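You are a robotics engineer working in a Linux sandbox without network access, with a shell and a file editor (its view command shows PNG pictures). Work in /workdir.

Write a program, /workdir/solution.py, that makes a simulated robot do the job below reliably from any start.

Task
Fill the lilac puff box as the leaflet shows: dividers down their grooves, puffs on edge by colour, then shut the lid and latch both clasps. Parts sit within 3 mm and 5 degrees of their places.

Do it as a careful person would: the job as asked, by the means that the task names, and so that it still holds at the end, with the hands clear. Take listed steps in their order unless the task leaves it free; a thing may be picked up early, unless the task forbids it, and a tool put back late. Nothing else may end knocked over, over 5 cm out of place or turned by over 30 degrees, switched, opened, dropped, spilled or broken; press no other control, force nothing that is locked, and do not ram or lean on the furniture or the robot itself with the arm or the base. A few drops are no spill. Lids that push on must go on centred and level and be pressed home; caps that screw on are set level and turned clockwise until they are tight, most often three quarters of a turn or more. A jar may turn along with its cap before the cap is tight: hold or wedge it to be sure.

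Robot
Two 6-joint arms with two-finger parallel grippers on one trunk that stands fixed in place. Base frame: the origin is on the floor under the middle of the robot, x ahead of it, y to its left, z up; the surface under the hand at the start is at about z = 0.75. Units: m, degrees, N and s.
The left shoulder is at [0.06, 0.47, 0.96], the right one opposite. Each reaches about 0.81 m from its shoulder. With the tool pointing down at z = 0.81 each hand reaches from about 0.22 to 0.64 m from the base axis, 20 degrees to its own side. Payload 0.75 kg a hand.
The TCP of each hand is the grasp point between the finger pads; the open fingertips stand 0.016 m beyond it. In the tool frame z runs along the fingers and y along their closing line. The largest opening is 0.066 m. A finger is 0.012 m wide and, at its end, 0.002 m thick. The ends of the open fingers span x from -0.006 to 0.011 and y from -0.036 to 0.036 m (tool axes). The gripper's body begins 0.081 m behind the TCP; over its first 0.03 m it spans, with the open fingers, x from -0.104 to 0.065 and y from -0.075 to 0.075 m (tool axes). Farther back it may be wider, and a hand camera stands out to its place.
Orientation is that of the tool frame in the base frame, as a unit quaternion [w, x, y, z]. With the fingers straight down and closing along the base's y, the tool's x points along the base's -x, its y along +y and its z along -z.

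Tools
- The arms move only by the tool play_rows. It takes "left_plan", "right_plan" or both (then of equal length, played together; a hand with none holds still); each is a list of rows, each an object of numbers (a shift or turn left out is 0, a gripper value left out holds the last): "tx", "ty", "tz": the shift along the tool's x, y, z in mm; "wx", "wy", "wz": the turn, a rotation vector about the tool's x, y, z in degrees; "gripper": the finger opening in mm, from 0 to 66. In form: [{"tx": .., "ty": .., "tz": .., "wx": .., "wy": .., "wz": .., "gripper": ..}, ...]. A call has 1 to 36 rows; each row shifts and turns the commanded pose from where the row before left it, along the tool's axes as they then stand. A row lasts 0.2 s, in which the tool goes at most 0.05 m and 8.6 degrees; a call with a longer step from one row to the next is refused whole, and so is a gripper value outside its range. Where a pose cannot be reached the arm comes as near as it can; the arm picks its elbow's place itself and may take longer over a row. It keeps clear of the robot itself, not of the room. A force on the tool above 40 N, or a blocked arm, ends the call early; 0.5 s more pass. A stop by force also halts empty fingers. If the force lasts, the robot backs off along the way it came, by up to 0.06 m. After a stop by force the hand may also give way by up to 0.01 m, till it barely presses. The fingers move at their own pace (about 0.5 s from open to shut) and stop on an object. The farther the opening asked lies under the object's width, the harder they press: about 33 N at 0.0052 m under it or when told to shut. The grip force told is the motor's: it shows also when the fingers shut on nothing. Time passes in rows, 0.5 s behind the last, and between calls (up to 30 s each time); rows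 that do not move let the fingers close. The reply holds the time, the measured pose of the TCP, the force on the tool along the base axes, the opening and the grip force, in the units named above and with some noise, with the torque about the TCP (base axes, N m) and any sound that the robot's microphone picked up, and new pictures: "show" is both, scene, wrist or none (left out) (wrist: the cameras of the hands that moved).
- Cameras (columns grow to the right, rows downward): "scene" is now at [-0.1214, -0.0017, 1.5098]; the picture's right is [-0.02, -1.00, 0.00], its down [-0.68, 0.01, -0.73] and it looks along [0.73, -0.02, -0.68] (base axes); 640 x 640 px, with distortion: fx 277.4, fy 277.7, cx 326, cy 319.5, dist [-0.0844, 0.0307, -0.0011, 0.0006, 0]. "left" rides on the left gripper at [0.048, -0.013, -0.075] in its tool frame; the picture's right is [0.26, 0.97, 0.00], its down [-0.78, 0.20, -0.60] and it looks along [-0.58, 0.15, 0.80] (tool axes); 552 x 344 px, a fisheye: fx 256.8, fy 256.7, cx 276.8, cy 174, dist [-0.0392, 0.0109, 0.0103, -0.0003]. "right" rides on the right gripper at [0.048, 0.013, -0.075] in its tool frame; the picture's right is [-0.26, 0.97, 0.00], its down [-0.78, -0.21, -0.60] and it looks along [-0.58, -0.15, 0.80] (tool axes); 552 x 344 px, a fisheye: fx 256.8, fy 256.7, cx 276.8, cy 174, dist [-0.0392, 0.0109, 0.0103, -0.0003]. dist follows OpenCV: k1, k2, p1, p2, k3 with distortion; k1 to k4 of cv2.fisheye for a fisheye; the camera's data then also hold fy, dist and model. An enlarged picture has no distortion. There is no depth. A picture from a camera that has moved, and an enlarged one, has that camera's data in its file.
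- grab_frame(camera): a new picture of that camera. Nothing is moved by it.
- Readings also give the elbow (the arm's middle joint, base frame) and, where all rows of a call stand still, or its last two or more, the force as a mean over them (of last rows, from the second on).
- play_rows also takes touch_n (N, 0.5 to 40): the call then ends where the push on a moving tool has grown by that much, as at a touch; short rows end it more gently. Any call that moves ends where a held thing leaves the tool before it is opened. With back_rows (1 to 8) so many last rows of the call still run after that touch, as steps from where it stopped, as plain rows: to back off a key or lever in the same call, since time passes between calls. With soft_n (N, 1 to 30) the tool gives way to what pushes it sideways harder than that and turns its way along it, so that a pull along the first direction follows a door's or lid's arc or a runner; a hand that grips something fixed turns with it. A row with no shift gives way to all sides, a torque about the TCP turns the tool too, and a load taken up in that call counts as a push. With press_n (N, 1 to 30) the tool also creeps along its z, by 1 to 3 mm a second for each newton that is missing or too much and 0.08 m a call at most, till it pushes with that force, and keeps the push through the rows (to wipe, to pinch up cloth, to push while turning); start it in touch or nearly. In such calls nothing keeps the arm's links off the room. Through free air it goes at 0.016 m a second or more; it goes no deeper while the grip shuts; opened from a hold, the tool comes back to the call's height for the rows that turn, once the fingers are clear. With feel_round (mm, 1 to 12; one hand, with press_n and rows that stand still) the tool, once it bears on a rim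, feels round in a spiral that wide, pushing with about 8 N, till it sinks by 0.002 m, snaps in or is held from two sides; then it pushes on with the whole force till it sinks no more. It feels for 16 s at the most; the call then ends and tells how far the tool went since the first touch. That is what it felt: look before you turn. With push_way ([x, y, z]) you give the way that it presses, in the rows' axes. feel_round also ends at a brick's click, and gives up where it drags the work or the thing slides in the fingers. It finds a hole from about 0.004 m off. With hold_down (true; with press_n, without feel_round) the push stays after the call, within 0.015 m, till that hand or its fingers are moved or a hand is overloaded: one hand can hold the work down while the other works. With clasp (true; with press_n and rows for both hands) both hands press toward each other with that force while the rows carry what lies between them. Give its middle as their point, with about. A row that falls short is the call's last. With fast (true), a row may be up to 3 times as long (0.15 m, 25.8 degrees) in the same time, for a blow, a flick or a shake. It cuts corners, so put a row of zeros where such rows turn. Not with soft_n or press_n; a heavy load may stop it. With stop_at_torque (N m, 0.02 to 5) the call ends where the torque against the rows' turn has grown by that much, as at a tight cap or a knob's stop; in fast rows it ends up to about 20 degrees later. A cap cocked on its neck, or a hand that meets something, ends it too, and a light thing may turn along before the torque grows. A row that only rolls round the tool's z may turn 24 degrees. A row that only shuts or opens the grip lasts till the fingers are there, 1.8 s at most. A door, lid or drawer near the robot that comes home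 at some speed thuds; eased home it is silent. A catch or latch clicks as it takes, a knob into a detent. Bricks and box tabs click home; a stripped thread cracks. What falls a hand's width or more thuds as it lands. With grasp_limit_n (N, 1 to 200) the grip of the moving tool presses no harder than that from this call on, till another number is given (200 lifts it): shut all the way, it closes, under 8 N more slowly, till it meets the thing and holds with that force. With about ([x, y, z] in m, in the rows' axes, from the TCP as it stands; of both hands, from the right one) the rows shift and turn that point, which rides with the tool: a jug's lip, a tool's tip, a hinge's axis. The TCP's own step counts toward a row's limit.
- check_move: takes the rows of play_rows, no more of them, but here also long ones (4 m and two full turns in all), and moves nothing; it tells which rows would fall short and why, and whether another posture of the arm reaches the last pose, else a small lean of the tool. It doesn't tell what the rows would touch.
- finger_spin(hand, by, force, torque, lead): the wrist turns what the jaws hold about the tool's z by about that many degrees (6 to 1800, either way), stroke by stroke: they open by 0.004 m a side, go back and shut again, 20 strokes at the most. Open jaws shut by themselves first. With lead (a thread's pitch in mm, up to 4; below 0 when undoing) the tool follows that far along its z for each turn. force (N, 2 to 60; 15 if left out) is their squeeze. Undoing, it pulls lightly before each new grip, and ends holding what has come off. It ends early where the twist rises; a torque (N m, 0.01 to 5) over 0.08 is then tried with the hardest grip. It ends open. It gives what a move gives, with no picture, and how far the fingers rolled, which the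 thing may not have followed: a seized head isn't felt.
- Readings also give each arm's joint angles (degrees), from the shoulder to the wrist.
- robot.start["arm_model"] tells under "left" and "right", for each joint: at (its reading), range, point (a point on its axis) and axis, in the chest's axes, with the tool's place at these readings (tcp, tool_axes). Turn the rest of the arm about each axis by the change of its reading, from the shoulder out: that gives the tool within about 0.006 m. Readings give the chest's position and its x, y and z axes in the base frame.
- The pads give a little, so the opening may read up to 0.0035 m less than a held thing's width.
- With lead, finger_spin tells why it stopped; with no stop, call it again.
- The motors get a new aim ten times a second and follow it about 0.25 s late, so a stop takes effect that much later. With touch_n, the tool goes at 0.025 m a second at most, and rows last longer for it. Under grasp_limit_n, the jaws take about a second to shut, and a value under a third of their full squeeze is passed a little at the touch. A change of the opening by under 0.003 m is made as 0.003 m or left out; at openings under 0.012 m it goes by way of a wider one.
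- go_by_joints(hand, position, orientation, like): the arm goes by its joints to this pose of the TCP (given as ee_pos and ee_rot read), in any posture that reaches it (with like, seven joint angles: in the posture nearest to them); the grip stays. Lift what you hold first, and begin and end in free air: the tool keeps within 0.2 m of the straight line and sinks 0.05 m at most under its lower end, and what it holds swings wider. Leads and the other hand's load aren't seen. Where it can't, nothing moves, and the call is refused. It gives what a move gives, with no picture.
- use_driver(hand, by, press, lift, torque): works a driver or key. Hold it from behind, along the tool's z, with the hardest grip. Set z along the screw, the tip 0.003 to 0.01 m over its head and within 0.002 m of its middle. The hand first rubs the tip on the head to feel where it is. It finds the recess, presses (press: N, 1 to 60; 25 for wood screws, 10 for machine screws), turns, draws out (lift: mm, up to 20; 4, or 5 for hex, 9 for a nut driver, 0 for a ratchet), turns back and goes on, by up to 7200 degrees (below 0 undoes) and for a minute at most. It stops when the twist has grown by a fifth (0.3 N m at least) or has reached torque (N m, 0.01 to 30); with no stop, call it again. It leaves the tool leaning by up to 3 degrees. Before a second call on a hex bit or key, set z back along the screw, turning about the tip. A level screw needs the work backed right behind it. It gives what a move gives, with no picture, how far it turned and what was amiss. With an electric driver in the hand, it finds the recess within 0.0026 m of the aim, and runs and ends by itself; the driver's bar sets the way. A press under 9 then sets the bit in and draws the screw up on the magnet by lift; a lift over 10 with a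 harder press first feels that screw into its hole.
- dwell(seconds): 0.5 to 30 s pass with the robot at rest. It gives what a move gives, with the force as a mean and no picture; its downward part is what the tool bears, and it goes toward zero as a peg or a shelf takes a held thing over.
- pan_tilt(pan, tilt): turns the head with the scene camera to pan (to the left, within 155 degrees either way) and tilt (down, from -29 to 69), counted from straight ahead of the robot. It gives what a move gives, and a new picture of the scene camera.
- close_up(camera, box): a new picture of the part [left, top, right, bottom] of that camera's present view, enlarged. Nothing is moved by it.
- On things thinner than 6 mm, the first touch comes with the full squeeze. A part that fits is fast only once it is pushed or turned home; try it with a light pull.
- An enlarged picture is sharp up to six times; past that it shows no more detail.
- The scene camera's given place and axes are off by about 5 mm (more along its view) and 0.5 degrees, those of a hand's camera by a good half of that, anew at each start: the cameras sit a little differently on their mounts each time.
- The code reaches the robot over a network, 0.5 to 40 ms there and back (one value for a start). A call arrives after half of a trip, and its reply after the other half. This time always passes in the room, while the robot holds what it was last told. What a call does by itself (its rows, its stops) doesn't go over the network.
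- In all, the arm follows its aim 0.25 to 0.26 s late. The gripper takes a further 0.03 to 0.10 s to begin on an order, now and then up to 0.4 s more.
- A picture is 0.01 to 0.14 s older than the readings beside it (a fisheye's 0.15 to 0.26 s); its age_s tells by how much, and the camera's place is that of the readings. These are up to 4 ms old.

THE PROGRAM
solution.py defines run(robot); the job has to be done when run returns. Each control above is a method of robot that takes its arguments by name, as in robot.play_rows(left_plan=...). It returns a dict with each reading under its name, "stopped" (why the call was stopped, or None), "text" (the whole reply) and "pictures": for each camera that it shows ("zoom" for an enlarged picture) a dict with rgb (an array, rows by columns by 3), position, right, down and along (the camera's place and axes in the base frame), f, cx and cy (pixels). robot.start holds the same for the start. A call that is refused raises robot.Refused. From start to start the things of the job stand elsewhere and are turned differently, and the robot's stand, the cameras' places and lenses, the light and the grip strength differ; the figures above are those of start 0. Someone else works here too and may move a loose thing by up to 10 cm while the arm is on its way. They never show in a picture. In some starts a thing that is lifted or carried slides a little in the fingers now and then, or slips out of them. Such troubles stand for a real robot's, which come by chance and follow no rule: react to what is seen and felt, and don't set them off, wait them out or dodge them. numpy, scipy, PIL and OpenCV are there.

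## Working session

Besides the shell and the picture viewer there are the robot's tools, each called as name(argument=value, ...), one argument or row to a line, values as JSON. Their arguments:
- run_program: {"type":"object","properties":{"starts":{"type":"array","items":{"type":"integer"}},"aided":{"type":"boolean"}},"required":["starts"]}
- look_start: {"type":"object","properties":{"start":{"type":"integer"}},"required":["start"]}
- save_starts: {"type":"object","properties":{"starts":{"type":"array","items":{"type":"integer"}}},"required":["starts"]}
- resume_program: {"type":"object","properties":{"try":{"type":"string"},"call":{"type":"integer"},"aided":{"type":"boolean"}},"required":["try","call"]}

Start 0 reads:
clock: 0.0
left_ee_pos: [0.2846, 0.052, 1.0398]
left_ee_rot: [-0.005, 0.002, 1.0, 0.01]
left_force: [-0.7, -0.2, -0.3]
left_ft_torque: [0.03, -0.01, 0.03]
left_gripper_width: 0.066
left_gripper_force: 0.0
left_joint angles: [61.7, 25.0, 0.0, 58.7, 0.0, 97.6, 61.5]
left_elbow: [0.146, 0.3109, 1.207]
right_ee_pos: [0.4527, -0.353, 1.0316]
right_ee_rot: [-0.01, -0.002, 1.0, -0.004]
right_force: [0.4, 0.5, 0.0]
right_ft_torque: [-0.01, 0.05, 0.0]
right_gripper_width: 0.066
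right_gripper_force: 0.0
right_joint angles: [16.6, 10.7, 0.0, 81.7, -0.1, 88.8, 16.4]
right_elbow: [0.1689, -0.4371, 1.2441]
chest position: [0.0001, -0.0, 0.9599]
chest axes: [[1.0, -0.0002, 0.0], [0.0002, 1.0, 0.0], [0.0, 0.0, 1.0]]
head pan, tilt: [-1.2, 42.8]
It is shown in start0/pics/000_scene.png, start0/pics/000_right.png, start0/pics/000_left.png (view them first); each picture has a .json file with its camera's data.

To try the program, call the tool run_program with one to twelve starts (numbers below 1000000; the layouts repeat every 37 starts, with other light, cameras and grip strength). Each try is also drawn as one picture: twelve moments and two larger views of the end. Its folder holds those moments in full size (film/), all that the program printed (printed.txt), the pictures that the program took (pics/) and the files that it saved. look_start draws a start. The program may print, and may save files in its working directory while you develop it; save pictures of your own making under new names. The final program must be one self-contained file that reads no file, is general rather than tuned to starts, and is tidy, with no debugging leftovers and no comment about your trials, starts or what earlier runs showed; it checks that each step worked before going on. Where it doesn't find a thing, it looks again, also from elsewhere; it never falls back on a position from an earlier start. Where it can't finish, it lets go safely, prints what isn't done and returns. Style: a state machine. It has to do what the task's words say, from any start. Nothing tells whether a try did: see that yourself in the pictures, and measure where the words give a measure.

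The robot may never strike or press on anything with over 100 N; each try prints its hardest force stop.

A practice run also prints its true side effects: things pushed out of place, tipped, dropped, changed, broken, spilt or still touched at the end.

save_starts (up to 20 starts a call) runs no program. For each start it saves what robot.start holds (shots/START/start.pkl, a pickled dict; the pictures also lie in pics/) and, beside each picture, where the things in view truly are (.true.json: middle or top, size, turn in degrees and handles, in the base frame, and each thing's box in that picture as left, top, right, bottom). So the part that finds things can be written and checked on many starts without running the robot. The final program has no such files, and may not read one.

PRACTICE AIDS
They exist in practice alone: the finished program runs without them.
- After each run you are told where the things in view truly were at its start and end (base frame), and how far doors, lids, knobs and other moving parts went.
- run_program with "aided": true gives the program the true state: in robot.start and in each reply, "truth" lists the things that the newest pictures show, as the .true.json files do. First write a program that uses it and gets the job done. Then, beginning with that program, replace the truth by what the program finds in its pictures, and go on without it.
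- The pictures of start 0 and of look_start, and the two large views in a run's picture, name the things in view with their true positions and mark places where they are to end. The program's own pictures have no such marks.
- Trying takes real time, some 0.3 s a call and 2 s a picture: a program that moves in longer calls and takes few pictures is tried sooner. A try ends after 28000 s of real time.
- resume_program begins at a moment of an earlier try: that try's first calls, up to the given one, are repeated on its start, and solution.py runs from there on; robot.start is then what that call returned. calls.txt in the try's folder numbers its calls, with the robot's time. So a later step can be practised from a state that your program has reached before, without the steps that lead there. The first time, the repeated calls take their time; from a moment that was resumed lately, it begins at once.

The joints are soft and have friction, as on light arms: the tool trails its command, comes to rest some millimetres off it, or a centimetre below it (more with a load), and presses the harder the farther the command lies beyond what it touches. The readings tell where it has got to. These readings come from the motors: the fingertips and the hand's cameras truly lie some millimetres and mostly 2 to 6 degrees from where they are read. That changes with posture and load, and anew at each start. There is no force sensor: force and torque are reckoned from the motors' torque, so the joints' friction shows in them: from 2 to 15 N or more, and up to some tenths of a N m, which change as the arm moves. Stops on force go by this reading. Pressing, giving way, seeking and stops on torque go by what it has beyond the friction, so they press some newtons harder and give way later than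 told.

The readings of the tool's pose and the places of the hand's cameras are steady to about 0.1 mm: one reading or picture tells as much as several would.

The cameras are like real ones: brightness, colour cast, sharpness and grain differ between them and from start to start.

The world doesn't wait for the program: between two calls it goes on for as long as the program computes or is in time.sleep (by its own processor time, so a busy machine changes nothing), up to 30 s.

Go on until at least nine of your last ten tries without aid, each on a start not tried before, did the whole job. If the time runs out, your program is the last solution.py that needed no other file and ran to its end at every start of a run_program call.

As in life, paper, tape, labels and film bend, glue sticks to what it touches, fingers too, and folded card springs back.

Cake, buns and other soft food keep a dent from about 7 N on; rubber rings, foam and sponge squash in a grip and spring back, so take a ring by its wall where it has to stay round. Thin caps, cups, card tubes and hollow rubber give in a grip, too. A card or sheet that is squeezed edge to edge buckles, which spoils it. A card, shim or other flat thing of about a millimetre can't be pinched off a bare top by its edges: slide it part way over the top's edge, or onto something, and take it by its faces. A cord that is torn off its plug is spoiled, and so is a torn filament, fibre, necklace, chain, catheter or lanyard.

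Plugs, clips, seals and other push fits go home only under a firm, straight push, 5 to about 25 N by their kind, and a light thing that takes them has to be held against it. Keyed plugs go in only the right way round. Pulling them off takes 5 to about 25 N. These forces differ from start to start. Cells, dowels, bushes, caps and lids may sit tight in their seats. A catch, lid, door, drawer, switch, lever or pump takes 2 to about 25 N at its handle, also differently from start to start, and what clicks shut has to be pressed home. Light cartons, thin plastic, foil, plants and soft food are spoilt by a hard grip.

```bash
cd /workdir; ls -laR . | head -50; cat start0/pics/*.json; nproc; free -g; python3 --version; pip list 2>/dev/null
```

```text
.:
total 16
drwxr-xr-x  4 agent agent 4096 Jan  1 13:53 .
drwxr-xr-x 22 root  root  4096 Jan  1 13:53 ..
drwxr-xr-x  2 agent agent 4096 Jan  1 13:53 pics
drwxr-xr-x  3 agent agent 4096 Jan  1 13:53 start0

./pics:
total 8
drwxr-xr-x 2 agent agent 4096 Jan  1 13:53 .
drwxr-xr-x 4 agent agent 4096 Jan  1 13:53 ..

./start0:
total 12
drwxr-xr-x 3 agent agent 4096 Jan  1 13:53 .
drwxr-xr-x 4 agent agent 4096 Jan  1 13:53 ..
drwxr-xr-x 2 agent agent 4096 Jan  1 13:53 pics

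./start0/pics:
total 1100
drwxr-xr-x 2 agent agent   4096 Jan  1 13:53 .
drwxr-xr-x 3 agent agent   4096 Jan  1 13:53 ..
-rw-r--r-- 1 agent agent    274 Jan  1  1970 000_left.json
-rw-r--r-- 1 agent agent 289080 Jan  1  1970 000_left.png
-rw-r--r-- 1 agent agent    277 Jan  1  1970 000_right.json
-rw-r--r-- 1 agent agent 243885 Jan  1  1970 000_right.png
-rw-r--r-- 1 agent agent    279 Jan  1  1970 000_scene.json
-rw-r--r-- 1 agent agent 568852 Jan  1  1970 000_scene.png
{"position": [0.2377, 0.0373, 1.1142], "right": [-0.251, 0.9677, 0.0231], "down": [0.7824, 0.1888, 0.5936], "along": [0.5701, 0.1671, -0.8044], "f": 256.8, "cx": 276.8, "cy": 174.0, "fy": 256.7, "dist": [-0.0392, 0.0109, 0.0103, -0.0003], "model": "fisheye", "age_s": 0.158}{"position": [0.406, -0.3396, 1.1067], "right": [0.2537, 0.9673, -0.0098], "down": [0.7864, -0.2003, 0.5843], "along": [0.5632, -0.1559, -0.8115], "f": 256.8, "cx": 276.8, "cy": 174.0, "fy": 256.7, "dist": [-0.0392, 0.0109, 0.0103, -0.0003], "model": "fisheye", "age_s": 0.243}{"position": [-0.1214, -0.0017, 1.5098], "right": [-0.0205, -0.9998, 0.0], "down": [-0.6798, 0.014, -0.7333], "along": [0.7331, -0.0151, -0.6799], "f": 277.4, "cx": 326.0, "cy": 319.5, "fy": 277.7, "dist": [-0.0844, 0.0307, -0.0011, 0.0006, 0], "model": "radial", "age_s": 0.037}2
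               total        used        free      shared  buff/cache   available
Mem:               3           0           3           0           0           3
Swap:              0           0           0
Python 3.13.15
```

View /workdir/start0/pics/000_scene.png

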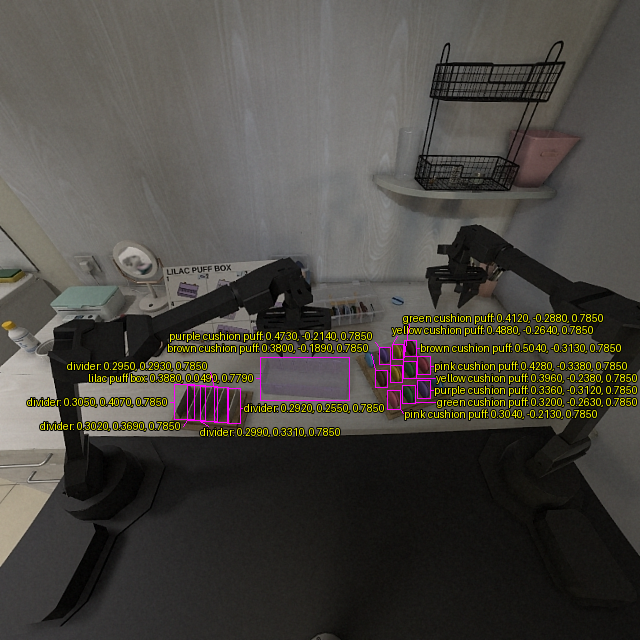

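View /workdir/start0/pics/000_right.png

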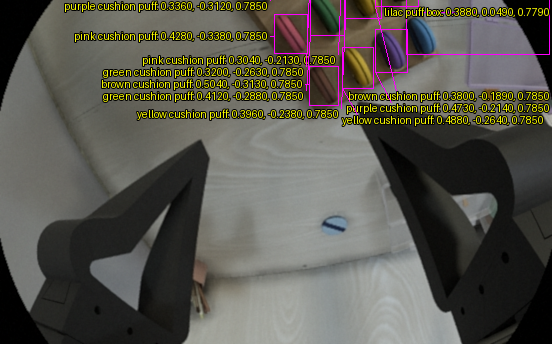

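View /workdir/start0/pics/000_left.png

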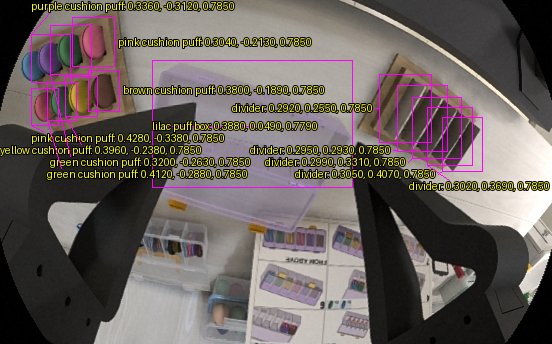

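save_starts(
  starts=[0,1,2,3,4,5,6,7,8,9,10,11,12,13,14,15,16,17,18,19],
)

```text
shots/0: start.pkl, pics/000_scene.true.json, pics/000_right.true.json, pics/000_left.true.json
shots/1: start.pkl, pics/000_scene.true.json, pics/000_right.true.json, pics/000_left.true.json
shots/2: start.pkl, pics/000_scene.true.json, pics/000_right.true.json, pics/000_left.true.json
shots/3: start.pkl, pics/000_scene.true.json, pics/000_right.true.json, pics/000_left.true.json
shots/4: start.pkl, pics/000_scene.true.json, pics/000_right.true.json, pics/000_left.true.json
shots/5: start.pkl, pics/000_scene.true.json, pics/000_right.true.json, pics/000_left.true.json
shots/6: start.pkl, pics/000_scene.true.json, pics/000_right.true.json, pics/000_left.true.json
shots/7: start.pkl, pics/000_scene.true.json, pics/000_right.true.json, pics/000_left.true.json
shots/8: start.pkl, pics/000_scene.true.json, pics/000_right.true.json, pics/000_left.true.json
shots/9: start.pkl, pics/000_scene.true.json, pics/000_right.true.json, pics/000_left.true.json
shots/10: start.pkl, pics/000_scene.true.json, pics/000_right.true.json, pics/000_left.true.json
shots/11: start.pkl, pics/000_scene.true.json, pics/000_right.true.json, pics/000_left.true.json
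shots/12: start.pkl, pics/000_scene.true.json, pics/000_right.true.json, pics/000_left.true.json
shots/13: start.pkl, pics/000_scene.true.json, pics/000_right.true.json, pics/000_left.true.json
shots/14: start.pkl, pics/000_scene.true.json, pics/000_right.true.json, pics/000_left.true.json
shots/15: start.pkl, pics/000_scene.true.json, pics/000_right.true.json, pics/000_left.true.json
shots/16: start.pkl, pics/000_scene.true.json, pics/000_right.true.json, pics/000_left.true.json
shots/17: start.pkl, pics/000_scene.true.json, pics/000_right.true.json, pics/000_left.true.json
shots/18: start.pkl, pics/000_scene.true.json, pics/000_right.true.json, pics/000_left.true.json
shots/19: start.pkl, pics/000_scene.true.json, pics/000_right.true.json, pics/000_left.true.json
```

```bash
cd /workdir; ls -R shots | head -40; cat shots/0/pics/*scene*.true.json
```

```text
shots:
0
1
10
11
12
13
14
15
16
17
18
19
2
3
4
5
6
7
8
9

shots/0:
pics
start.pkl

shots/0/pics:
000_left.json
000_left.png
000_left.true.json
000_right.json
000_right.png
000_right.true.json
000_scene.json
000_scene.png
000_scene.true.json

shots/1:
pics
start.pkl
{"time_s": 0.0, "things": [{"name": "lilac puff box", "centre": [0.388, 0.049, 0.779], "size": [0.268, 0.105, 0.059], "yaw": -95.0, "tilt": 0, "foot_top_z": [0.75, 0.809], "box": [260, 357, 349, 400]}, {"name": "divider", "centre": [0.305, 0.407, 0.785], "size": [0.002, 0.093, 0.054], "yaw": -95.0, "tilt": 0, "foot_top_z": [0.758, 0.812], "box": [174, 384, 194, 419]}, {"name": "divider", "centre": [0.302, 0.369, 0.785], "size": [0.002, 0.093, 0.054], "yaw": -95.0, "tilt": 0, "foot_top_z": [0.758, 0.812], "box": [187, 385, 205, 420]}, {"name": "divider", "centre": [0.299, 0.331, 0.785], "size": [0.002, 0.093, 0.054], "yaw": -95.0, "tilt": 0, "foot_top_z":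 [0.758, 0.812], "box": [200, 386, 217, 421]}, {"name": "divider", "centre": [0.295, 0.293, 0.785], "size": [0.002, 0.093, 0.054], "yaw": -95.0, "tilt": 0, "foot_top_z": [0.758, 0.812], "box": [214, 387, 228, 422]}, {"name": "divider", "centre": [0.292, 0.255, 0.785], "size": [0.002, 0.093, 0.054], "yaw": -95.0, "tilt": 0, "foot_top_z": [0.758, 0.812], "box": [227, 388, 240, 423]}, {"name": "brown cushion puff", "centre": [0.38, -0.189, 0.785], "size": [0.054, 0.054, 0.016], "yaw": 18.0, "tilt": 90, "foot_top_z": [0.756, 0.814], "box": [375, 370, 387, 387]}, {"name": "brown cushion puff", "centre": [0.504, -0.313, 0.785], "size": [0.054, 0.054, 0.016], "yaw": 18.0, "tilt": 90, "foot_top_z": [0.756, 0.814], "box": [404, 340, 416, 356]}, {"name": "purple cushion puff", "centre": [0.336, -0.312, 0.785], "size": [0.054, 0.054, 0.016], "yaw": 18.0, "tilt": 90, "foot_top_z": [0.756, 0.814], "box": [417, 380, 430, 398]}, {"name": "purple cushion puff", "centre": [0.473, -0.214, 0.785], "size": [0.054, 0.054, 0.016], "yaw": 18.0, "tilt": 90, "foot_top_z": [0.756, 0.814], "box": [379, 347, 390, 364]}, {"name": "pink cushion puff", "centre": [0.428, -0.338, 0.785], "size": [0.054, 0.054, 0.016], "yaw": 18.0, "tilt": 90, "foot_top_z": [0.756, 0.814], "box": [417, 356, 430, 374]}, {"name": "pink cushion puff", "centre": [0.304, -0.213, 0.785], "size": [0.054, 0.054, 0.016], "yaw": 18.0, "tilt": 90, "foot_top_z": [0.756, 0.814], "box": [387, 390, 400, 409]}, {"name": "yellow cushion puff", "centre": [0.396, -0.238, 0.785], "size": [0.054, 0.054, 0.016], "yaw": 18.0, "tilt": 90, "foot_top_z": [0.756, 0.814], "box": [390, 365, 402, 382]}, {"name": "yellow cushion puff", "centre": [0.488, -0.264, 0.785], "size": [0.054, 0.054, 0.016], "yaw": 18.0, "tilt": 90, "foot_top_z": [0.756, 0.814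], "box": [392, 344, 403, 359]}, {"name": "green cushion puff", "centre": [0.32, -0.263, 0.785], "size": [0.054, 0.054, 0.016], "yaw": 18.0, "tilt": 90, "foot_top_z": [0.756, 0.814], "box": [402, 385, 415, 403]}, {"name": "green cushion puff", "centre": [0.412, -0.288, 0.785], "size": [0.054, 0.054, 0.016], "yaw": 18.0, "tilt": 90, "foot_top_z": [0.756, 0.814], "box": [403, 361, 416, 378]}]}
```

```bash
cd /workdir; mkdir -p v; python3 -c "
import pickle
d=pickle.load(open('shots/0/start.pkl','rb'))
for k,v in d.items():
    if k=='pictures':
        for c,p in v.items():
            print(c,{a:(b.shape if a=='rgb' else b) for a,b in p.items()})
    else: print(k,v)
"
python3 -c "
import cv2, numpy as np, scipy, PIL
print(cv2.__version__, np.__version__, scipy.__version__, PIL.__version__)
ims=[cv2.imread(f'shots/{i}/pics/000_scene.png')[200:480,0:640] for i in range(20)]
for k in range(3):
    sub=ims[k*8:k*8+8]
    while len(sub)<8: sub.append(np.zeros_like(ims[0]))
    cv2.imwrite(f'v/m{k}.png',np.vstack([np.hstack(sub[i:i+2]) for i in range(0,8,2)]))
"
```

```text
stopped None
text clock: 0.0
left_ee_pos: [0.2846, 0.052, 1.0398]
left_ee_rot: [-0.005, 0.002, 1.0, 0.01]
left_force: [-0.7, -0.2, -0.3]
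left_ft_torque: [0.03, -0.01, 0.03]
left_gripper_width: 0.066
left_gripper_force: 0.0
left_joint angles: [61.7, 25.0, 0.0, 58.7, 0.0, 97.6, 61.5]
left_elbow: [0.146, 0.3109, 1.207]
right_ee_pos: [0.4527, -0.353, 1.0316]
right_ee_rot: [-0.01, -0.002, 1.0, -0.004]
right_force: [0.4, 0.5, 0.0]
right_ft_torque: [-0.01, 0.05, 0.0]
right_gripper_width: 0.066
right_gripper_force: 0.0
right_joint angles: [16.6, 10.7, 0.0, 81.7, -0.1, 88.8, 16.4]
right_elbow: [0.1689, -0.4371, 1.2441]
chest position: [0.0001, -0.0, 0.9599]
chest axes: [[1.0, -0.0002, 0.0], [0.0002, 1.0, 0.0], [0.0, 0.0, 1.0]]
head pan, tilt: [-1.2, 42.8]
clock 0.0
left_ee_pos [0.2846, 0.052, 1.0398]
left_ee_rot [-0.005, 0.002, 1.0, 0.01]
left_force [-0.7, -0.2, -0.3]
left_ft_torque [0.03, -0.01, 0.03]
left_gripper_width 0.066
left_gripper_force 0.0
left_joint angles [61.7, 25.0, 0.0, 58.7, 0.0, 97.6, 61.5]
left_elbow [0.146, 0.3109, 1.207]
right_ee_pos [0.4527, -0.353, 1.0316]
right_ee_rot [-0.01, -0.002, 1.0, -0.004]
right_force [0.4, 0.5, 0.0]
right_ft_torque [-0.01, 0.05, 0.0]
right_gripper_width 0.066
right_gripper_force 0.0
right_joint angles [16.6, 10.7, 0.0, 81.7, -0.1, 88.8, 16.4]
right_elbow [0.1689, -0.4371, 1.2441]
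chest position [0.0001, -0.0, 0.9599]
chest axes [[1.0, -0.0002, 0.0], [0.0002, 1.0, 0.0], [0.0, 0.0, 1.0]]
head pan, tilt [-1.2, 42.8]
scene {'position': array([-0.1214, -0.0017,  1.5098]), 'right': array([-0.0205, -0.9998,  0.    ]), 'down': array([-0.6798,  0.014 , -0.7333]), 'along': array([ 0.7331, -0.0151, -0.6799]), 'f': 277.4, 'cx': 326.0, 'cy': 319.5, 'fy': 277.7, 'dist': array([-0.0844,  0.0307, -0.0011,  0.0006,  0.    ]), 'model': 'radial', 'age_s': 0.037, 'rgb': (640, 640, 3)}
right {'position': array([ 0.406 , -0.3396,  1.1067]), 'right': array([ 0.2537,  0.9673, -0.0098]), 'down': array([ 0.7864, -0.2003,  0.5843]), 'along': array([ 0.5632, -0.1559, -0.8115]), 'f': 256.8, 'cx': 276.8, 'cy': 174.0, 'fy': 256.7, 'dist': array([-0.0392,  0.0109,  0.0103, -0.0003]), 'model': 'fisheye', 'age_s': 0.243, 'rgb': (344, 552, 3)}
left {'position': array([0.2377, 0.0373, 1.1142]), 'right': array([-0.251 ,  0.9677,  0.0231]), 'down': array([0.7824, 0.1888, 0.5936]), 'along': array([ 0.5701,  0.1671, -0.8044]), 'f': 256.8, 'cx': 276.8, 'cy': 174.0, 'fy': 256.7, 'dist': array([-0.0392,  0.0109,  0.0103, -0.0003]), 'model': 'fisheye', 'age_s': 0.158, 'rgb': (344, 552, 3)}
arm_model {'left': {'at': [61.74, 25.04, 0.0, 58.69, 0.04, 97.59, 61.49], 'range': [[-175.0, 175.0], [-104.0, 70.0], [0.0, 0.0], [2.0, 178.0], [-175.0, 175.0], [-105.0, 126.0], [-175.0, 175.0]], 'point': [[0.06, 0.47, -0.048], [0.06, 0.47, 0.0], [0.06, 0.47, 0.0], [0.1457, 0.3106, 0.2466], [0.2398, 0.1355, 0.2684], [0.2869, 0.048, 0.2794], [0.2857, 0.0501, 0.1746]], 'axis': [[0.0, 0.0, -1.0], [0.8808, 0.4735, 0.0], [0.0, 0.0, 0.0], [0.8808, 0.4735, 0.0], [-0.4707, 0.8755, -0.1092], [0.8808, 0.4735, -0.0007], [0.0115, -0.02, 0.9997]], 'slides': [False, False, False, False, False, False, False], 'tcp': [0.2847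, 0.052, 0.0797], 'tool_axes': [[-0.9999, 0.0035, 0.0108], [0.0037, 0.9998, 0.02], [-0.0107, 0.02, -0.9997]]}, 'right': {'at': [16.64, 10.68, 0.0, 81.75, -0.07, 88.75, 16.4], 'range': [[-175.0, 175.0], [-104.0, 70.0], [0.0, 0.0], [2.0, 178.0], [-175.0, 175.0], [-105.0, 126.0], [-175.0, 175.0]], 'point': [[0.06, -0.47, -0.048], [0.06, -0.47, 0.0], [0.06, -0.47, 0.0], [0.1693, -0.4373, 0.2838], [0.3608, -0.3801, 0.2753], [0.4565, -0.3515, 0.2711], [0.4545, -0.3522, 0.1663]], 'axis': [[0.0, 0.0, 1.0], [-0.2864, 0.9581, 0.0], [0.0, 0.0, 0.0], [-0.2864, 0.9581, 0.0], [0.9573, 0.2861, -0.0423], [-0.2864, 0.9581, -0.0012], [-0.0194, -0.0071, -0.9998]], 'slides': [False, False, False, False, False, False, False], 'tcp': [0.4527, -0.3529, 0.0714], 'tool_axes': [[-0.9998, -0.0035, 0.0186], [-0.0036, 1.0, -0.007], [-0.0186, -0.0071, -0.9998]]}}
4.12.0 2.3.5 1.16.1 12.3.0
```

View /workdir/v/m0.png

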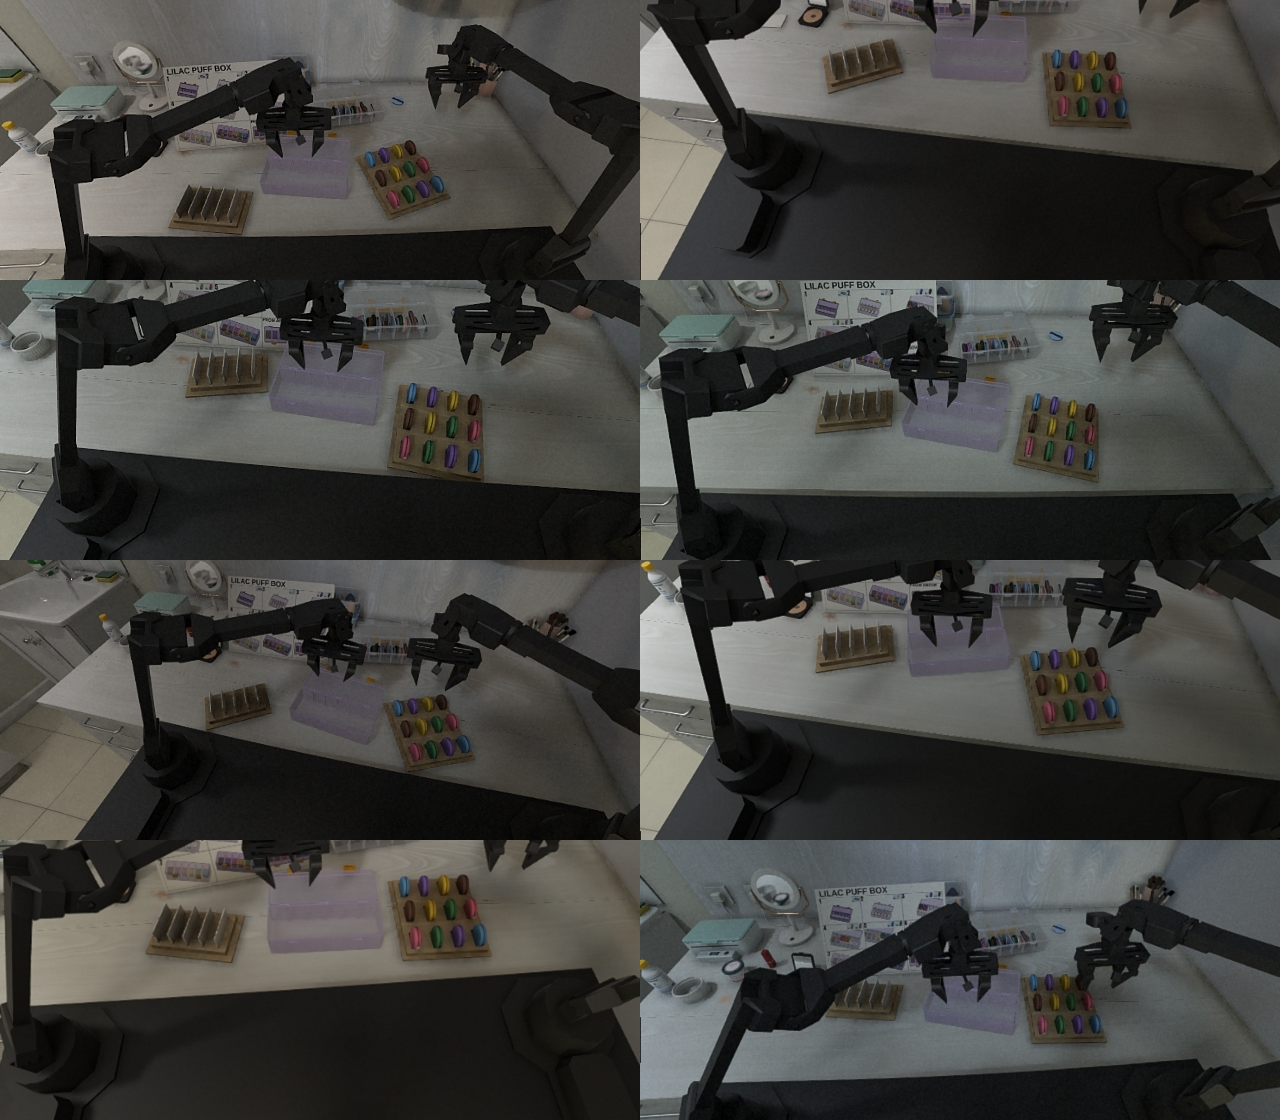

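View /workdir/v/m1.png

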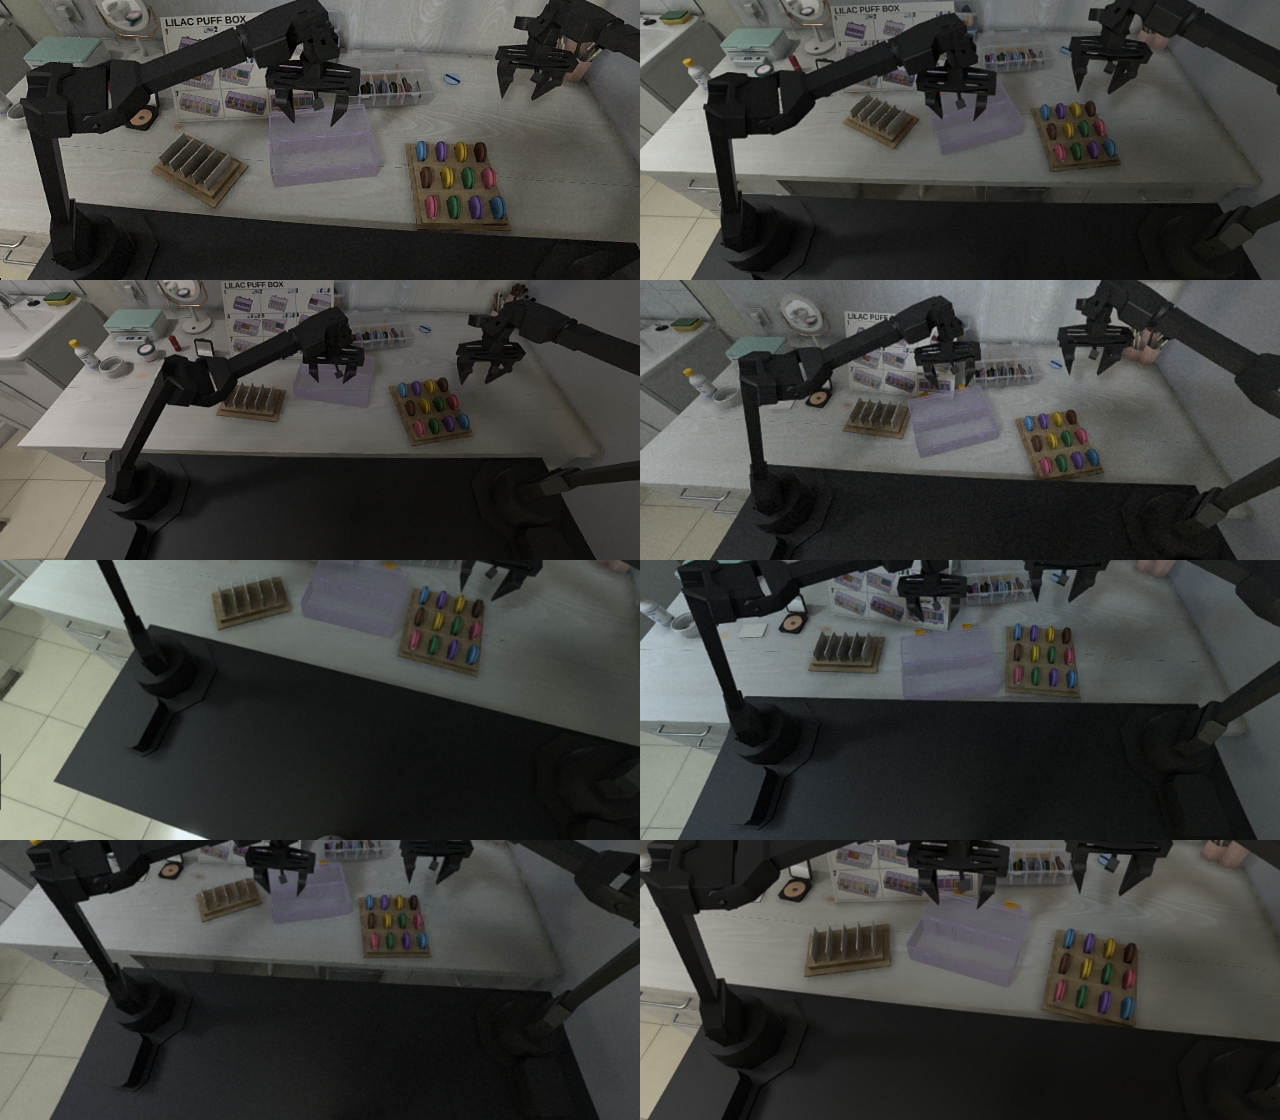

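save_starts(
  starts=[20,21,22,23,24,25,26,27,28,29,30,31,32,33,34,35,36],
)

```text
shots/20: start.pkl, pics/000_scene.true.json, pics/000_right.true.json, pics/000_left.true.json
shots/21: start.pkl, pics/000_scene.true.json, pics/000_right.true.json, pics/000_left.true.json
shots/22: start.pkl, pics/000_scene.true.json, pics/000_right.true.json, pics/000_left.true.json
shots/23: start.pkl, pics/000_scene.true.json, pics/000_right.true.json, pics/000_left.true.json
shots/24: start.pkl, pics/000_scene.true.json, pics/000_right.true.json, pics/000_left.true.json
shots/25: start.pkl, pics/000_scene.true.json, pics/000_right.true.json, pics/000_left.true.json
shots/26: start.pkl, pics/000_scene.true.json, pics/000_right.true.json, pics/000_left.true.json
shots/27: start.pkl, pics/000_scene.true.json, pics/000_right.true.json, pics/000_left.true.json
shots/28: start.pkl, pics/000_scene.true.json, pics/000_right.true.json, pics/000_left.true.json
shots/29: start.pkl, pics/000_scene.true.json, pics/000_right.true.json, pics/000_left.true.json
shots/30: start.pkl, pics/000_scene.true.json, pics/000_right.true.json, pics/000_left.true.json
shots/31: start.pkl, pics/000_scene.true.json, pics/000_right.true.json, pics/000_left.true.json
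shots/32: start.pkl, pics/000_scene.true.json, pics/000_right.true.json, pics/000_left.true.json
shots/33: start.pkl, pics/000_scene.true.json, pics/000_right.true.json, pics/000_left.true.json
shots/34: start.pkl, pics/000_scene.true.json, pics/000_right.true.json, pics/000_left.true.json
shots/35: start.pkl, pics/000_scene.true.json, pics/000_right.true.json, pics/000_left.true.json
shots/36: start.pkl, pics/000_scene.true.json, pics/000_right.true.json, pics/000_left.true.json
```

```bash
cd /workdir; python3 -c "
import json,pickle,numpy as np
for i in range(37):
    t=json.load(open(f'shots/{i}/pics/000_scene.true.json'))['things']
    d=pickle.load(open(f'shots/{i}/start.pkl','rb'))
    b=[x for x in t if 'box' in x['name']]
    dv=[x for x in t if x['name']=='divider']
    pf=[x for x in t if 'cushion' in x['name']]
    s=d['pictures']['scene']
    print(i,'box',[(x['centre'],x['size'],x['yaw']) for x in b],'div',len(dv),np.mean([x['centre'] for x in dv],0).round(3) if dv else None,dv[0]['yaw'] if dv else None,'puff',len(pf),np.mean([x['centre'] for x in pf],0).round(3),pf[0]['yaw'],'cam',s['position'],s['f'],d['head pan, tilt'], set(x['name'] for x in t)-{'divider','lilac puff box'}-set(x['name'] for x in pf))
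"
cat > solution.py <<'EOF'
import numpy as np
from scipy.spatial.transform import Rotation as Rot
def run(robot):
    s=robot.start
    print(robot.go_by_joints(hand='left',position=[0.25,0.55,1.05],orientation=[0,0,1,0])['text'])
    print(robot.go_by_joints(hand='right',position=[0.25,-0.55,1.05],orientation=[0,0,1,0])['text'])
    r=robot.grab_frame(camera='scene')
    for box in ([160,250,310,360],[160,255,240,310],[230,255,310,310],[160,300,240,355],[230,300,310,355],[250,320,360,410],[160,370,260,440],[350,330,460,430]):
        r=robot.close_up(camera='scene',box=box)
        print(r['text']); print({k:(v if k!='rgb' else v.shape) for k,v in r['pictures']['zoom'].items()})
EOF
```

```text
0 box [([0.388, 0.049, 0.779], [0.268, 0.105, 0.059], -95.0)] div 5 [0.299 0.331 0.785] -95.0 puff 10 [ 0.404 -0.263  0.785] 18.0 cam [-0.1214 -0.0017  1.5098] 277.4 [-1.2, 42.8] set()
1 box [([0.455, 0.049, 0.779], [0.268, 0.105, 0.059], -87.0)] div 5 [0.42  0.394 0.785] -63.0 puff 10 [ 0.414 -0.257  0.785] 5.0 cam [-0.1395  0.0084  1.4862] 319.1 [7.1, 60.3] set()
2 box [([0.406, 0.065, 0.779], [0.268, 0.105, 0.059], -95.0)] div 5 [0.478 0.343 0.785] -80.0 puff 10 [ 0.342 -0.22   0.785] -8.0 cam [-0.1311  0.0075  1.4953] 353.7 [5.7, 53.0] set()
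3 box [([0.416, 0.036, 0.779], [0.268, 0.105, 0.059], -102.0)] div 5 [0.485 0.332 0.785] -83.0 puff 10 [ 0.397 -0.26   0.785] -15.0 cam [-1.2610e-01  8.0000e-04  1.5017e+00] 323.3 [0.5, 48.3] set()
4 box [([0.348, 0.102, 0.779], [0.268, 0.105, 0.059], -99.0)] div 5 [0.335 0.44  0.785] -59.0 puff 10 [ 0.374 -0.204  0.785] 21.0 cam [-0.1279  0.0175  1.5019] 267.7 [12.5, 48.2] set()
5 box [([0.463, 0.121, 0.779], [0.268, 0.105, 0.059], -76.0)] div 5 [0.462 0.423 0.785] -71.0 puff 10 [ 0.403 -0.182  0.785] 13.0 cam [-0.1329  0.0108  1.4937] 342.4 [8.3, 54.3] set()
6 box [([0.36, -0.038, 0.779], [0.268, 0.105, 0.059], -91.0)] div 5 [0.386 0.283 0.785] -101.0 puff 10 [ 0.392 -0.33   0.785] -1.0 cam [-0.1383 -0.0054  1.4869] 357.0 [-4.5, 59.6] set()
7 box [([0.402, -0.051, 0.779], [0.268, 0.105, 0.059], -104.0)] div 5 [0.474 0.283 0.785] -96.0 puff 10 [ 0.411 -0.333  0.785] -3.0 cam [-0.1227 -0.0042  1.5074] 298.0 [-2.8, 44.4] set()
8 box [([0.377, 0.058, 0.779], [0.268, 0.105, 0.059], -78.0)] div 5 [0.341 0.385 0.785] -114.0 puff 10 [ 0.345 -0.275  0.785] 3.0 cam [-0.1265  0.0061  1.5015] 342.9 [4.4, 48.5] set()
9 box [([0.45, -0.009, 0.779], [0.268, 0.105, 0.059], -71.0)] div 5 [0.495 0.316 0.785] -118.0 puff 10 [ 0.446 -0.316  0.785] 7.0 cam [-0.1272  0.0023  1.5002] 293.9 [1.6, 49.4] set()
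10 box [([0.471, -0.008, 0.779], [0.268, 0.105, 0.059], -100.0)] div 5 [0.421 0.28  0.785] -97.0 puff 10 [ 0.394 -0.348  0.785] 10.0 cam [-0.1303  0.0016  1.4958] 258.6 [1.2, 52.6] set()
11 box [([0.359, 0.068, 0.779], [0.268, 0.105, 0.059], -71.0)] div 5 [0.418 0.354 0.785] -95.0 puff 10 [ 0.342 -0.269  0.785] 13.0 cam [-0.1266  0.0046  1.5011] 260.9 [3.2, 48.7] set()
12 box [([0.406, 0.113, 0.779], [0.268, 0.105, 0.059], -91.0)] div 5 [0.37  0.413 0.785] -56.0 puff 10 [ 0.426 -0.158  0.785] -1.0 cam [-0.1465  0.0172  1.4814] 304.8 [15.8, 64.5] set()
13 box [([0.269, 0.054, 0.779], [0.268, 0.105, 0.059], -80.0)] div 5 [0.376 0.394 0.785] -91.0 puff 10 [ 0.362 -0.222  0.785] -4.0 cam [-0.138   0.0021  1.4871] 280.8 [1.7, 59.5] set()
14 box [([0.491, 0.094, 0.779], [0.268, 0.105, 0.059], -77.0)] div 5 [0.518 0.398 0.785] -64.0 puff 10 [ 0.431 -0.193  0.785] 4.0 cam [-0.1381  0.0045  1.4871] 272.3 [3.7, 59.4] set()
15 box [([0.363, 0.079, 0.779], [0.268, 0.105, 0.059], -102.0)] div 5 [0.356 0.386 0.785] -75.0 puff 10 [ 0.341 -0.25   0.785] -10.0 cam [-0.1347  0.0086  1.4913] 344.3 [6.7, 56.2] set()
16 box [([0.409, 0.064, 0.779], [0.268, 0.105, 0.059], -99.0)] div 5 [0.416 0.394 0.785] -77.0 puff 10 [ 0.406 -0.269  0.785] -3.0 cam [-0.1333  0.0044  1.4924] 259.3 [3.4, 55.3] set()
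17 box [([0.432, 0.078, 0.779], [0.268, 0.105, 0.059], -89.0)] div 5 [0.514 0.374 0.785] -82.0 puff 10 [ 0.517 -0.211  0.785] 6.0 cam [-0.124   0.0154  1.5075] 290.3 [10.5, 44.3] set()
18 box [([0.318, 0.045, 0.779], [0.268, 0.105, 0.059], -64.0)] div 5 [0.388 0.353 0.785] -68.0 puff 10 [ 0.348 -0.258  0.785] -15.0 cam [-0.1306  0.0067  1.4958] 285.5 [5.0, 52.6] set()
19 box [([0.369, 0.115, 0.779], [0.268, 0.105, 0.059], -96.0)] div 5 [0.447 0.427 0.785] -82.0 puff 10 [ 0.405 -0.211  0.785] -15.0 cam [-0.1462  0.007   1.48  ] 274.9 [6.6, 65.8] set()
20 box [([0.405, 0.067, 0.779], [0.268, 0.105, 0.059], -90.0)] div 5 [0.464 0.389 0.785] -89.0 puff 10 [ 0.424 -0.225  0.785] 10.0 cam [-0.1219  0.0102  1.51  ] 277.4 [6.9, 42.7] set()
21 box [([0.389, 0.175, 0.779], [0.268, 0.105, 0.059], -94.0)] div 5 [0.437 0.463 0.785] -85.0 puff 10 [ 0.376 -0.158  0.785] 25.0 cam [-0.1444  0.0161  1.4828] 292.2 [14.4, 63.1] set()
22 box [([0.354, 0.113, 0.779], [0.268, 0.105, 0.059], -80.0)] div 5 [0.429 0.419 0.785] -127.0 puff 10 [ 0.358 -0.188  0.785] -18.0 cam [-0.1306  0.0097  1.4963] 359.6 [7.2, 52.3] set()
23 box [([0.431, 0.037, 0.779], [0.268, 0.105, 0.059], -105.0)] div 5 [0.429 0.372 0.785] -96.0 puff 10 [ 0.414 -0.251  0.785] 3.0 cam [-0.1344  0.0026  1.491 ] 295.3 [2.0, 56.4] set()
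24 box [([0.373, 0.09, 0.779], [0.268, 0.105, 0.059], -79.0)] div 5 [0.384 0.362 0.785] -90.0 puff 10 [ 0.399 -0.233  0.785] -15.0 cam [-0.13    0.0085  1.4969] 276.2 [6.3, 51.8] set()
25 box [([0.518, 0.149, 0.779], [0.268, 0.105, 0.059], -84.0)] div 5 [0.524 0.467 0.785] -115.0 puff 10 [ 0.468 -0.143  0.785] -5.0 cam [-0.1384  0.0115  1.4875] 332.7 [9.5, 59.1] set()
26 box [([0.352, -0.03, 0.779], [0.268, 0.105, 0.059], -76.0)] div 5 [0.434 0.294 0.785] -88.0 puff 10 [ 0.381 -0.34   0.785] 21.0 cam [-0.1467 -0.0029  1.4793] 261.4 [-2.8, 66.4] set()
27 box [([0.479, 0.048, 0.779], [0.268, 0.105, 0.059], -67.0)] div 5 [0.499 0.351 0.785] -96.0 puff 10 [ 0.448 -0.27   0.785] -9.0 cam [-0.1246  0.0052  1.5044] 335.4 [3.6, 46.5] set()
28 box [([0.46, 0.022, 0.779], [0.268, 0.105, 0.059], -68.0)] div 5 [0.451 0.316 0.785] -123.0 puff 10 [ 0.456 -0.281  0.785] -9.0 cam [-0.1264  0.0046  1.5016] 310.1 [3.3, 48.5] set()
29 box [([0.394, 0.126, 0.779], [0.268, 0.105, 0.059], -63.0)] div 5 [0.366 0.411 0.785] -96.0 puff 10 [ 0.355 -0.181  0.785] -15.0 cam [-0.1319  0.0077  1.4943] 329.3 [5.8, 53.8] set()
30 box [([0.416, 0.003, 0.779], [0.268, 0.105, 0.059], -80.0)] div 5 [0.447 0.287 0.785] -96.0 puff 10 [ 0.347 -0.302  0.785] -11.0 cam [-0.1406 -0.0098  1.4852] 265.0 [-8.4, 61.1] set()
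31 box [([0.497, 0.131, 0.779], [0.268, 0.105, 0.059], -95.0)] div 5 [0.519 0.478 0.785] -97.0 puff 10 [ 0.482 -0.147  0.785] 5.0 cam [-0.1389  0.01    1.485 ] 261.2 [8.4, 60.3] set()
32 box [([0.327, 0.176, 0.779], [0.268, 0.105, 0.059], -87.0)] div 5 [0.356 0.443 0.785] -92.0 puff 10 [ 0.33  -0.135  0.785] 10.0 cam [-0.1351  0.0163  1.4923] 281.8 [12.8, 55.3] set()
33 box [([0.48, 0.144, 0.779], [0.268, 0.105, 0.059], -82.0)] div 5 [0.433 0.422 0.785] -79.0 puff 10 [ 0.48  -0.155  0.785] 2.0 cam [-0.1346  0.0074  1.4912] 276.6 [5.9, 56.2] set()
34 box [([0.419, 0.151, 0.779], [0.268, 0.105, 0.059], -93.0)] div 5 [0.477 0.438 0.785] -97.0 puff 10 [ 0.438 -0.156  0.785] 17.0 cam [-0.124   0.0098  1.5061] 260.5 [6.7, 45.3] set()
35 box [([0.411, -0.036, 0.779], [0.268, 0.105, 0.059], -89.0)] div 5 [0.395 0.272 0.785] -127.0 puff 10 [ 0.347 -0.322  0.785] 3.0 cam [-0.1282 -0.0025  1.4988] 324.5 [-1.9, 50.5] set()
36 box [([0.394, 0.107, 0.779], [0.268, 0.105, 0.059], -87.0)] div 5 [0.337 0.468 0.785] -57.0 puff 10 [ 0.349 -0.161  0.785] -1.0 cam [-0.1325  0.0215  1.4971] 357.1 [16.1, 51.7] set()
```

run_program(
  starts=[0],
  aided=true,
)

```text
start 0: the program ran to its end; ended at 4 s after 11 calls; force stops 0; side effects: none; picture: runs/003_start0/film.png
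truly, at the start (base frame, m): lilac puff box middle [0.388, 0.049, 0.779], turned -95.0 degrees; divider middle [0.305, 0.407, 0.785], turned -95.0 degrees; divider middle [0.302, 0.369, 0.785], turned -95.0 degrees; divider middle [0.299, 0.331, 0.785], turned -95.0 degrees; divider middle [0.295, 0.293, 0.785], turned -95.0 degrees; divider middle [0.292, 0.255, 0.785], turned -95.0 degrees; brown cushion puff middle [0.38, -0.189, 0.785], turned 18.0 degrees; brown cushion puff middle [0.504, -0.313, 0.785], turned 18.0 degrees; purple cushion puff middle [0.336, -0.312, 0.785], turned 18.0 degrees; purple cushion puff middle [0.473, -0.214, 0.785], turned 18.0 degrees; pink cushion puff middle [0.428, -0.338, 0.785], turned 18.0 degrees; pink cushion puff middle [0.304, -0.213, 0.785], turned 18.0 degrees; yellow cushion puff middle [0.396, -0.238, 0.785], turned 18.0 degrees; yellow cushion puff middle [0.488, -0.264, 0.785], turned 18.0 degrees; green cushion puff middle [0.32, -0.263, 0.785], turned 18.0 degrees; green cushion puff middle [0.412, -0.288, 0.785], turned 18.0 degrees
truly, at the end (base frame, m): lilac puff box middle [0.388, 0.049, 0.779], turned -95.0 degrees; divider middle [0.305, 0.407, 0.785], turned -95.0 degrees; divider middle [0.302, 0.369, 0.785], turned -95.0 degrees; divider middle [0.299, 0.331, 0.785], turned -95.0 degrees; divider middle [0.295, 0.293, 0.785], turned -95.0 degrees; divider middle [0.292, 0.255, 0.785], turned -95.0 degrees; brown cushion puff middle [0.38, -0.189, 0.785], turned 18.0 degrees; brown cushion puff middle [0.504, -0.313, 0.785], turned 18.0 degrees; purple cushion puff middle [0.336, -0.312, 0.785], turned 18.0 degrees; purple cushion puff middle [0.473, -0.214, 0.785], turned 18.0 degrees; pink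 cushion puff middle [0.428, -0.338, 0.785], turned 18.0 degrees; pink cushion puff middle [0.304, -0.213, 0.785], turned 18.0 degrees; yellow cushion puff middle [0.396, -0.238, 0.785], turned 18.0 degrees; yellow cushion puff middle [0.488, -0.264, 0.785], turned 18.0 degrees; green cushion puff middle [0.32, -0.263, 0.785], turned 18.0 degrees; green cushion puff middle [0.412, -0.288, 0.785], turned 18.0 degrees
, [0.0, 0.0, 1.0]]
head pan, tilt: [-1.2, 42.8]
4.11 times; it has an f, cx and cy of its own
{'position': array([-0.1214, -0.0017,  1.5098]), 'right': array([-0.0204, -0.9998,  0.    ]), 'down': array([-0.6798,  0.0139, -0.7333]), 'along': array([ 0.7331, -0.015 , -0.6799]), 'f': 1141.3, 'cx': 705.6, 'cy': 381.1, 'age_s': 0.045, 'rgb': (640, 640, 3)}
7.56 times; it has an f, cx and cy of its own
{'position': array([-0.1214, -0.0017,  1.5098]), 'right': array([-0.0204, -0.9998,  0.    ]), 'down': array([-0.6798,  0.0139, -0.7333]), 'along': array([ 0.7331, -0.015 , -0.6799]), 'f': 2096.6, 'cx': 1295.7, 'cy': 606.8, 'age_s': 0.042, 'rgb': (640, 640, 3)}
7.86 times; it has an f, cx and cy of its own
{'position': array([-0.1214, -0.0017,  1.5098]), 'right': array([-0.0204, -0.9998,  0.    ]), 'down': array([-0.6798,  0.0139, -0.7333]), 'along': array([ 0.7331, -0.0149, -0.6799]), 'f': 2181.6, 'cx': 765.4, 'cy': 613.7, 'age_s': 0.038, 'rgb': (640, 640, 3)}
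7.58 times; it has an f, cx and cy of its own
{'position': array([-0.1214, -0.0017,  1.5098]), 'right': array([-0.0204, -0.9998,  0.    ]), 'down': array([-0.6798,  0.0139, -0.7333]), 'along': array([ 0.7331, -0.0149, -0.6799]), 'f': 2103.1, 'cx': 1297.7, 'cy': 256.5, 'age_s': 0.035, 'rgb': (640, 640, 3)}
7.88 times; it has an f, cx and cy of its own
{'position': array([-0.1214, -0.0017,  1.5098]), 'right': array([-0.0204, -0.9998,  0.    ]), 'down': array([-0.6798,  0.0139, -0.7333]), 'along': array([ 0.7331, -0.0149, -0.6799]), 'f': 2186.2, 'cx': 765.7, 'cy': 255.7, 'age_s': 0.021, 'rgb': (640, 640, 3)}
5.74 times; it has an f, cx and cy of its own
{'position': array([-0.1214, -0.0017,  1.5098]), 'right': array([-0.0204, -0.9998,  0.    ]), 'down': array([-0.6798,  0.0139, -0.7333]), 'along': array([ 0.7331, -0.0149, -0.6799]), 'f': 1591.3, 'cx': 442.9, 'cy': 54.9, 'age_s': 0.018, 'rgb': (640, 640, 3)}
6.00 times; it has an f, cx and cy of its own
{'position': array([-0.1214, -0.0017,  1.5098]), 'right': array([-0.0204, -0.9998,  0.    ]), 'down': array([-0.6798,  0.0138, -0.7333]), 'along': array([ 0.7331, -0.0149, -0.6799]), 'f': 1665.0, 'cx': 1039.3, 'cy': -209.9, 'age_s': 0.048, 'rgb': (640, 640, 3)}
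5.61 times; it has an f, cx and cy of its own
{'position': array([-0.1214, -0.0017,  1.5098]), 'right': array([-0.0204, -0.9998,  0.    ]), 'down': array([-0.6798,  0.0138, -0.7333]), 'along': array([ 0.7331, -0.0149, -0.6799]), 'f': 1557.4, 'cx': -135.0, 'cy': -29.3, 'age_s': 0.034, 'rgb': (640, 640, 3)}
```

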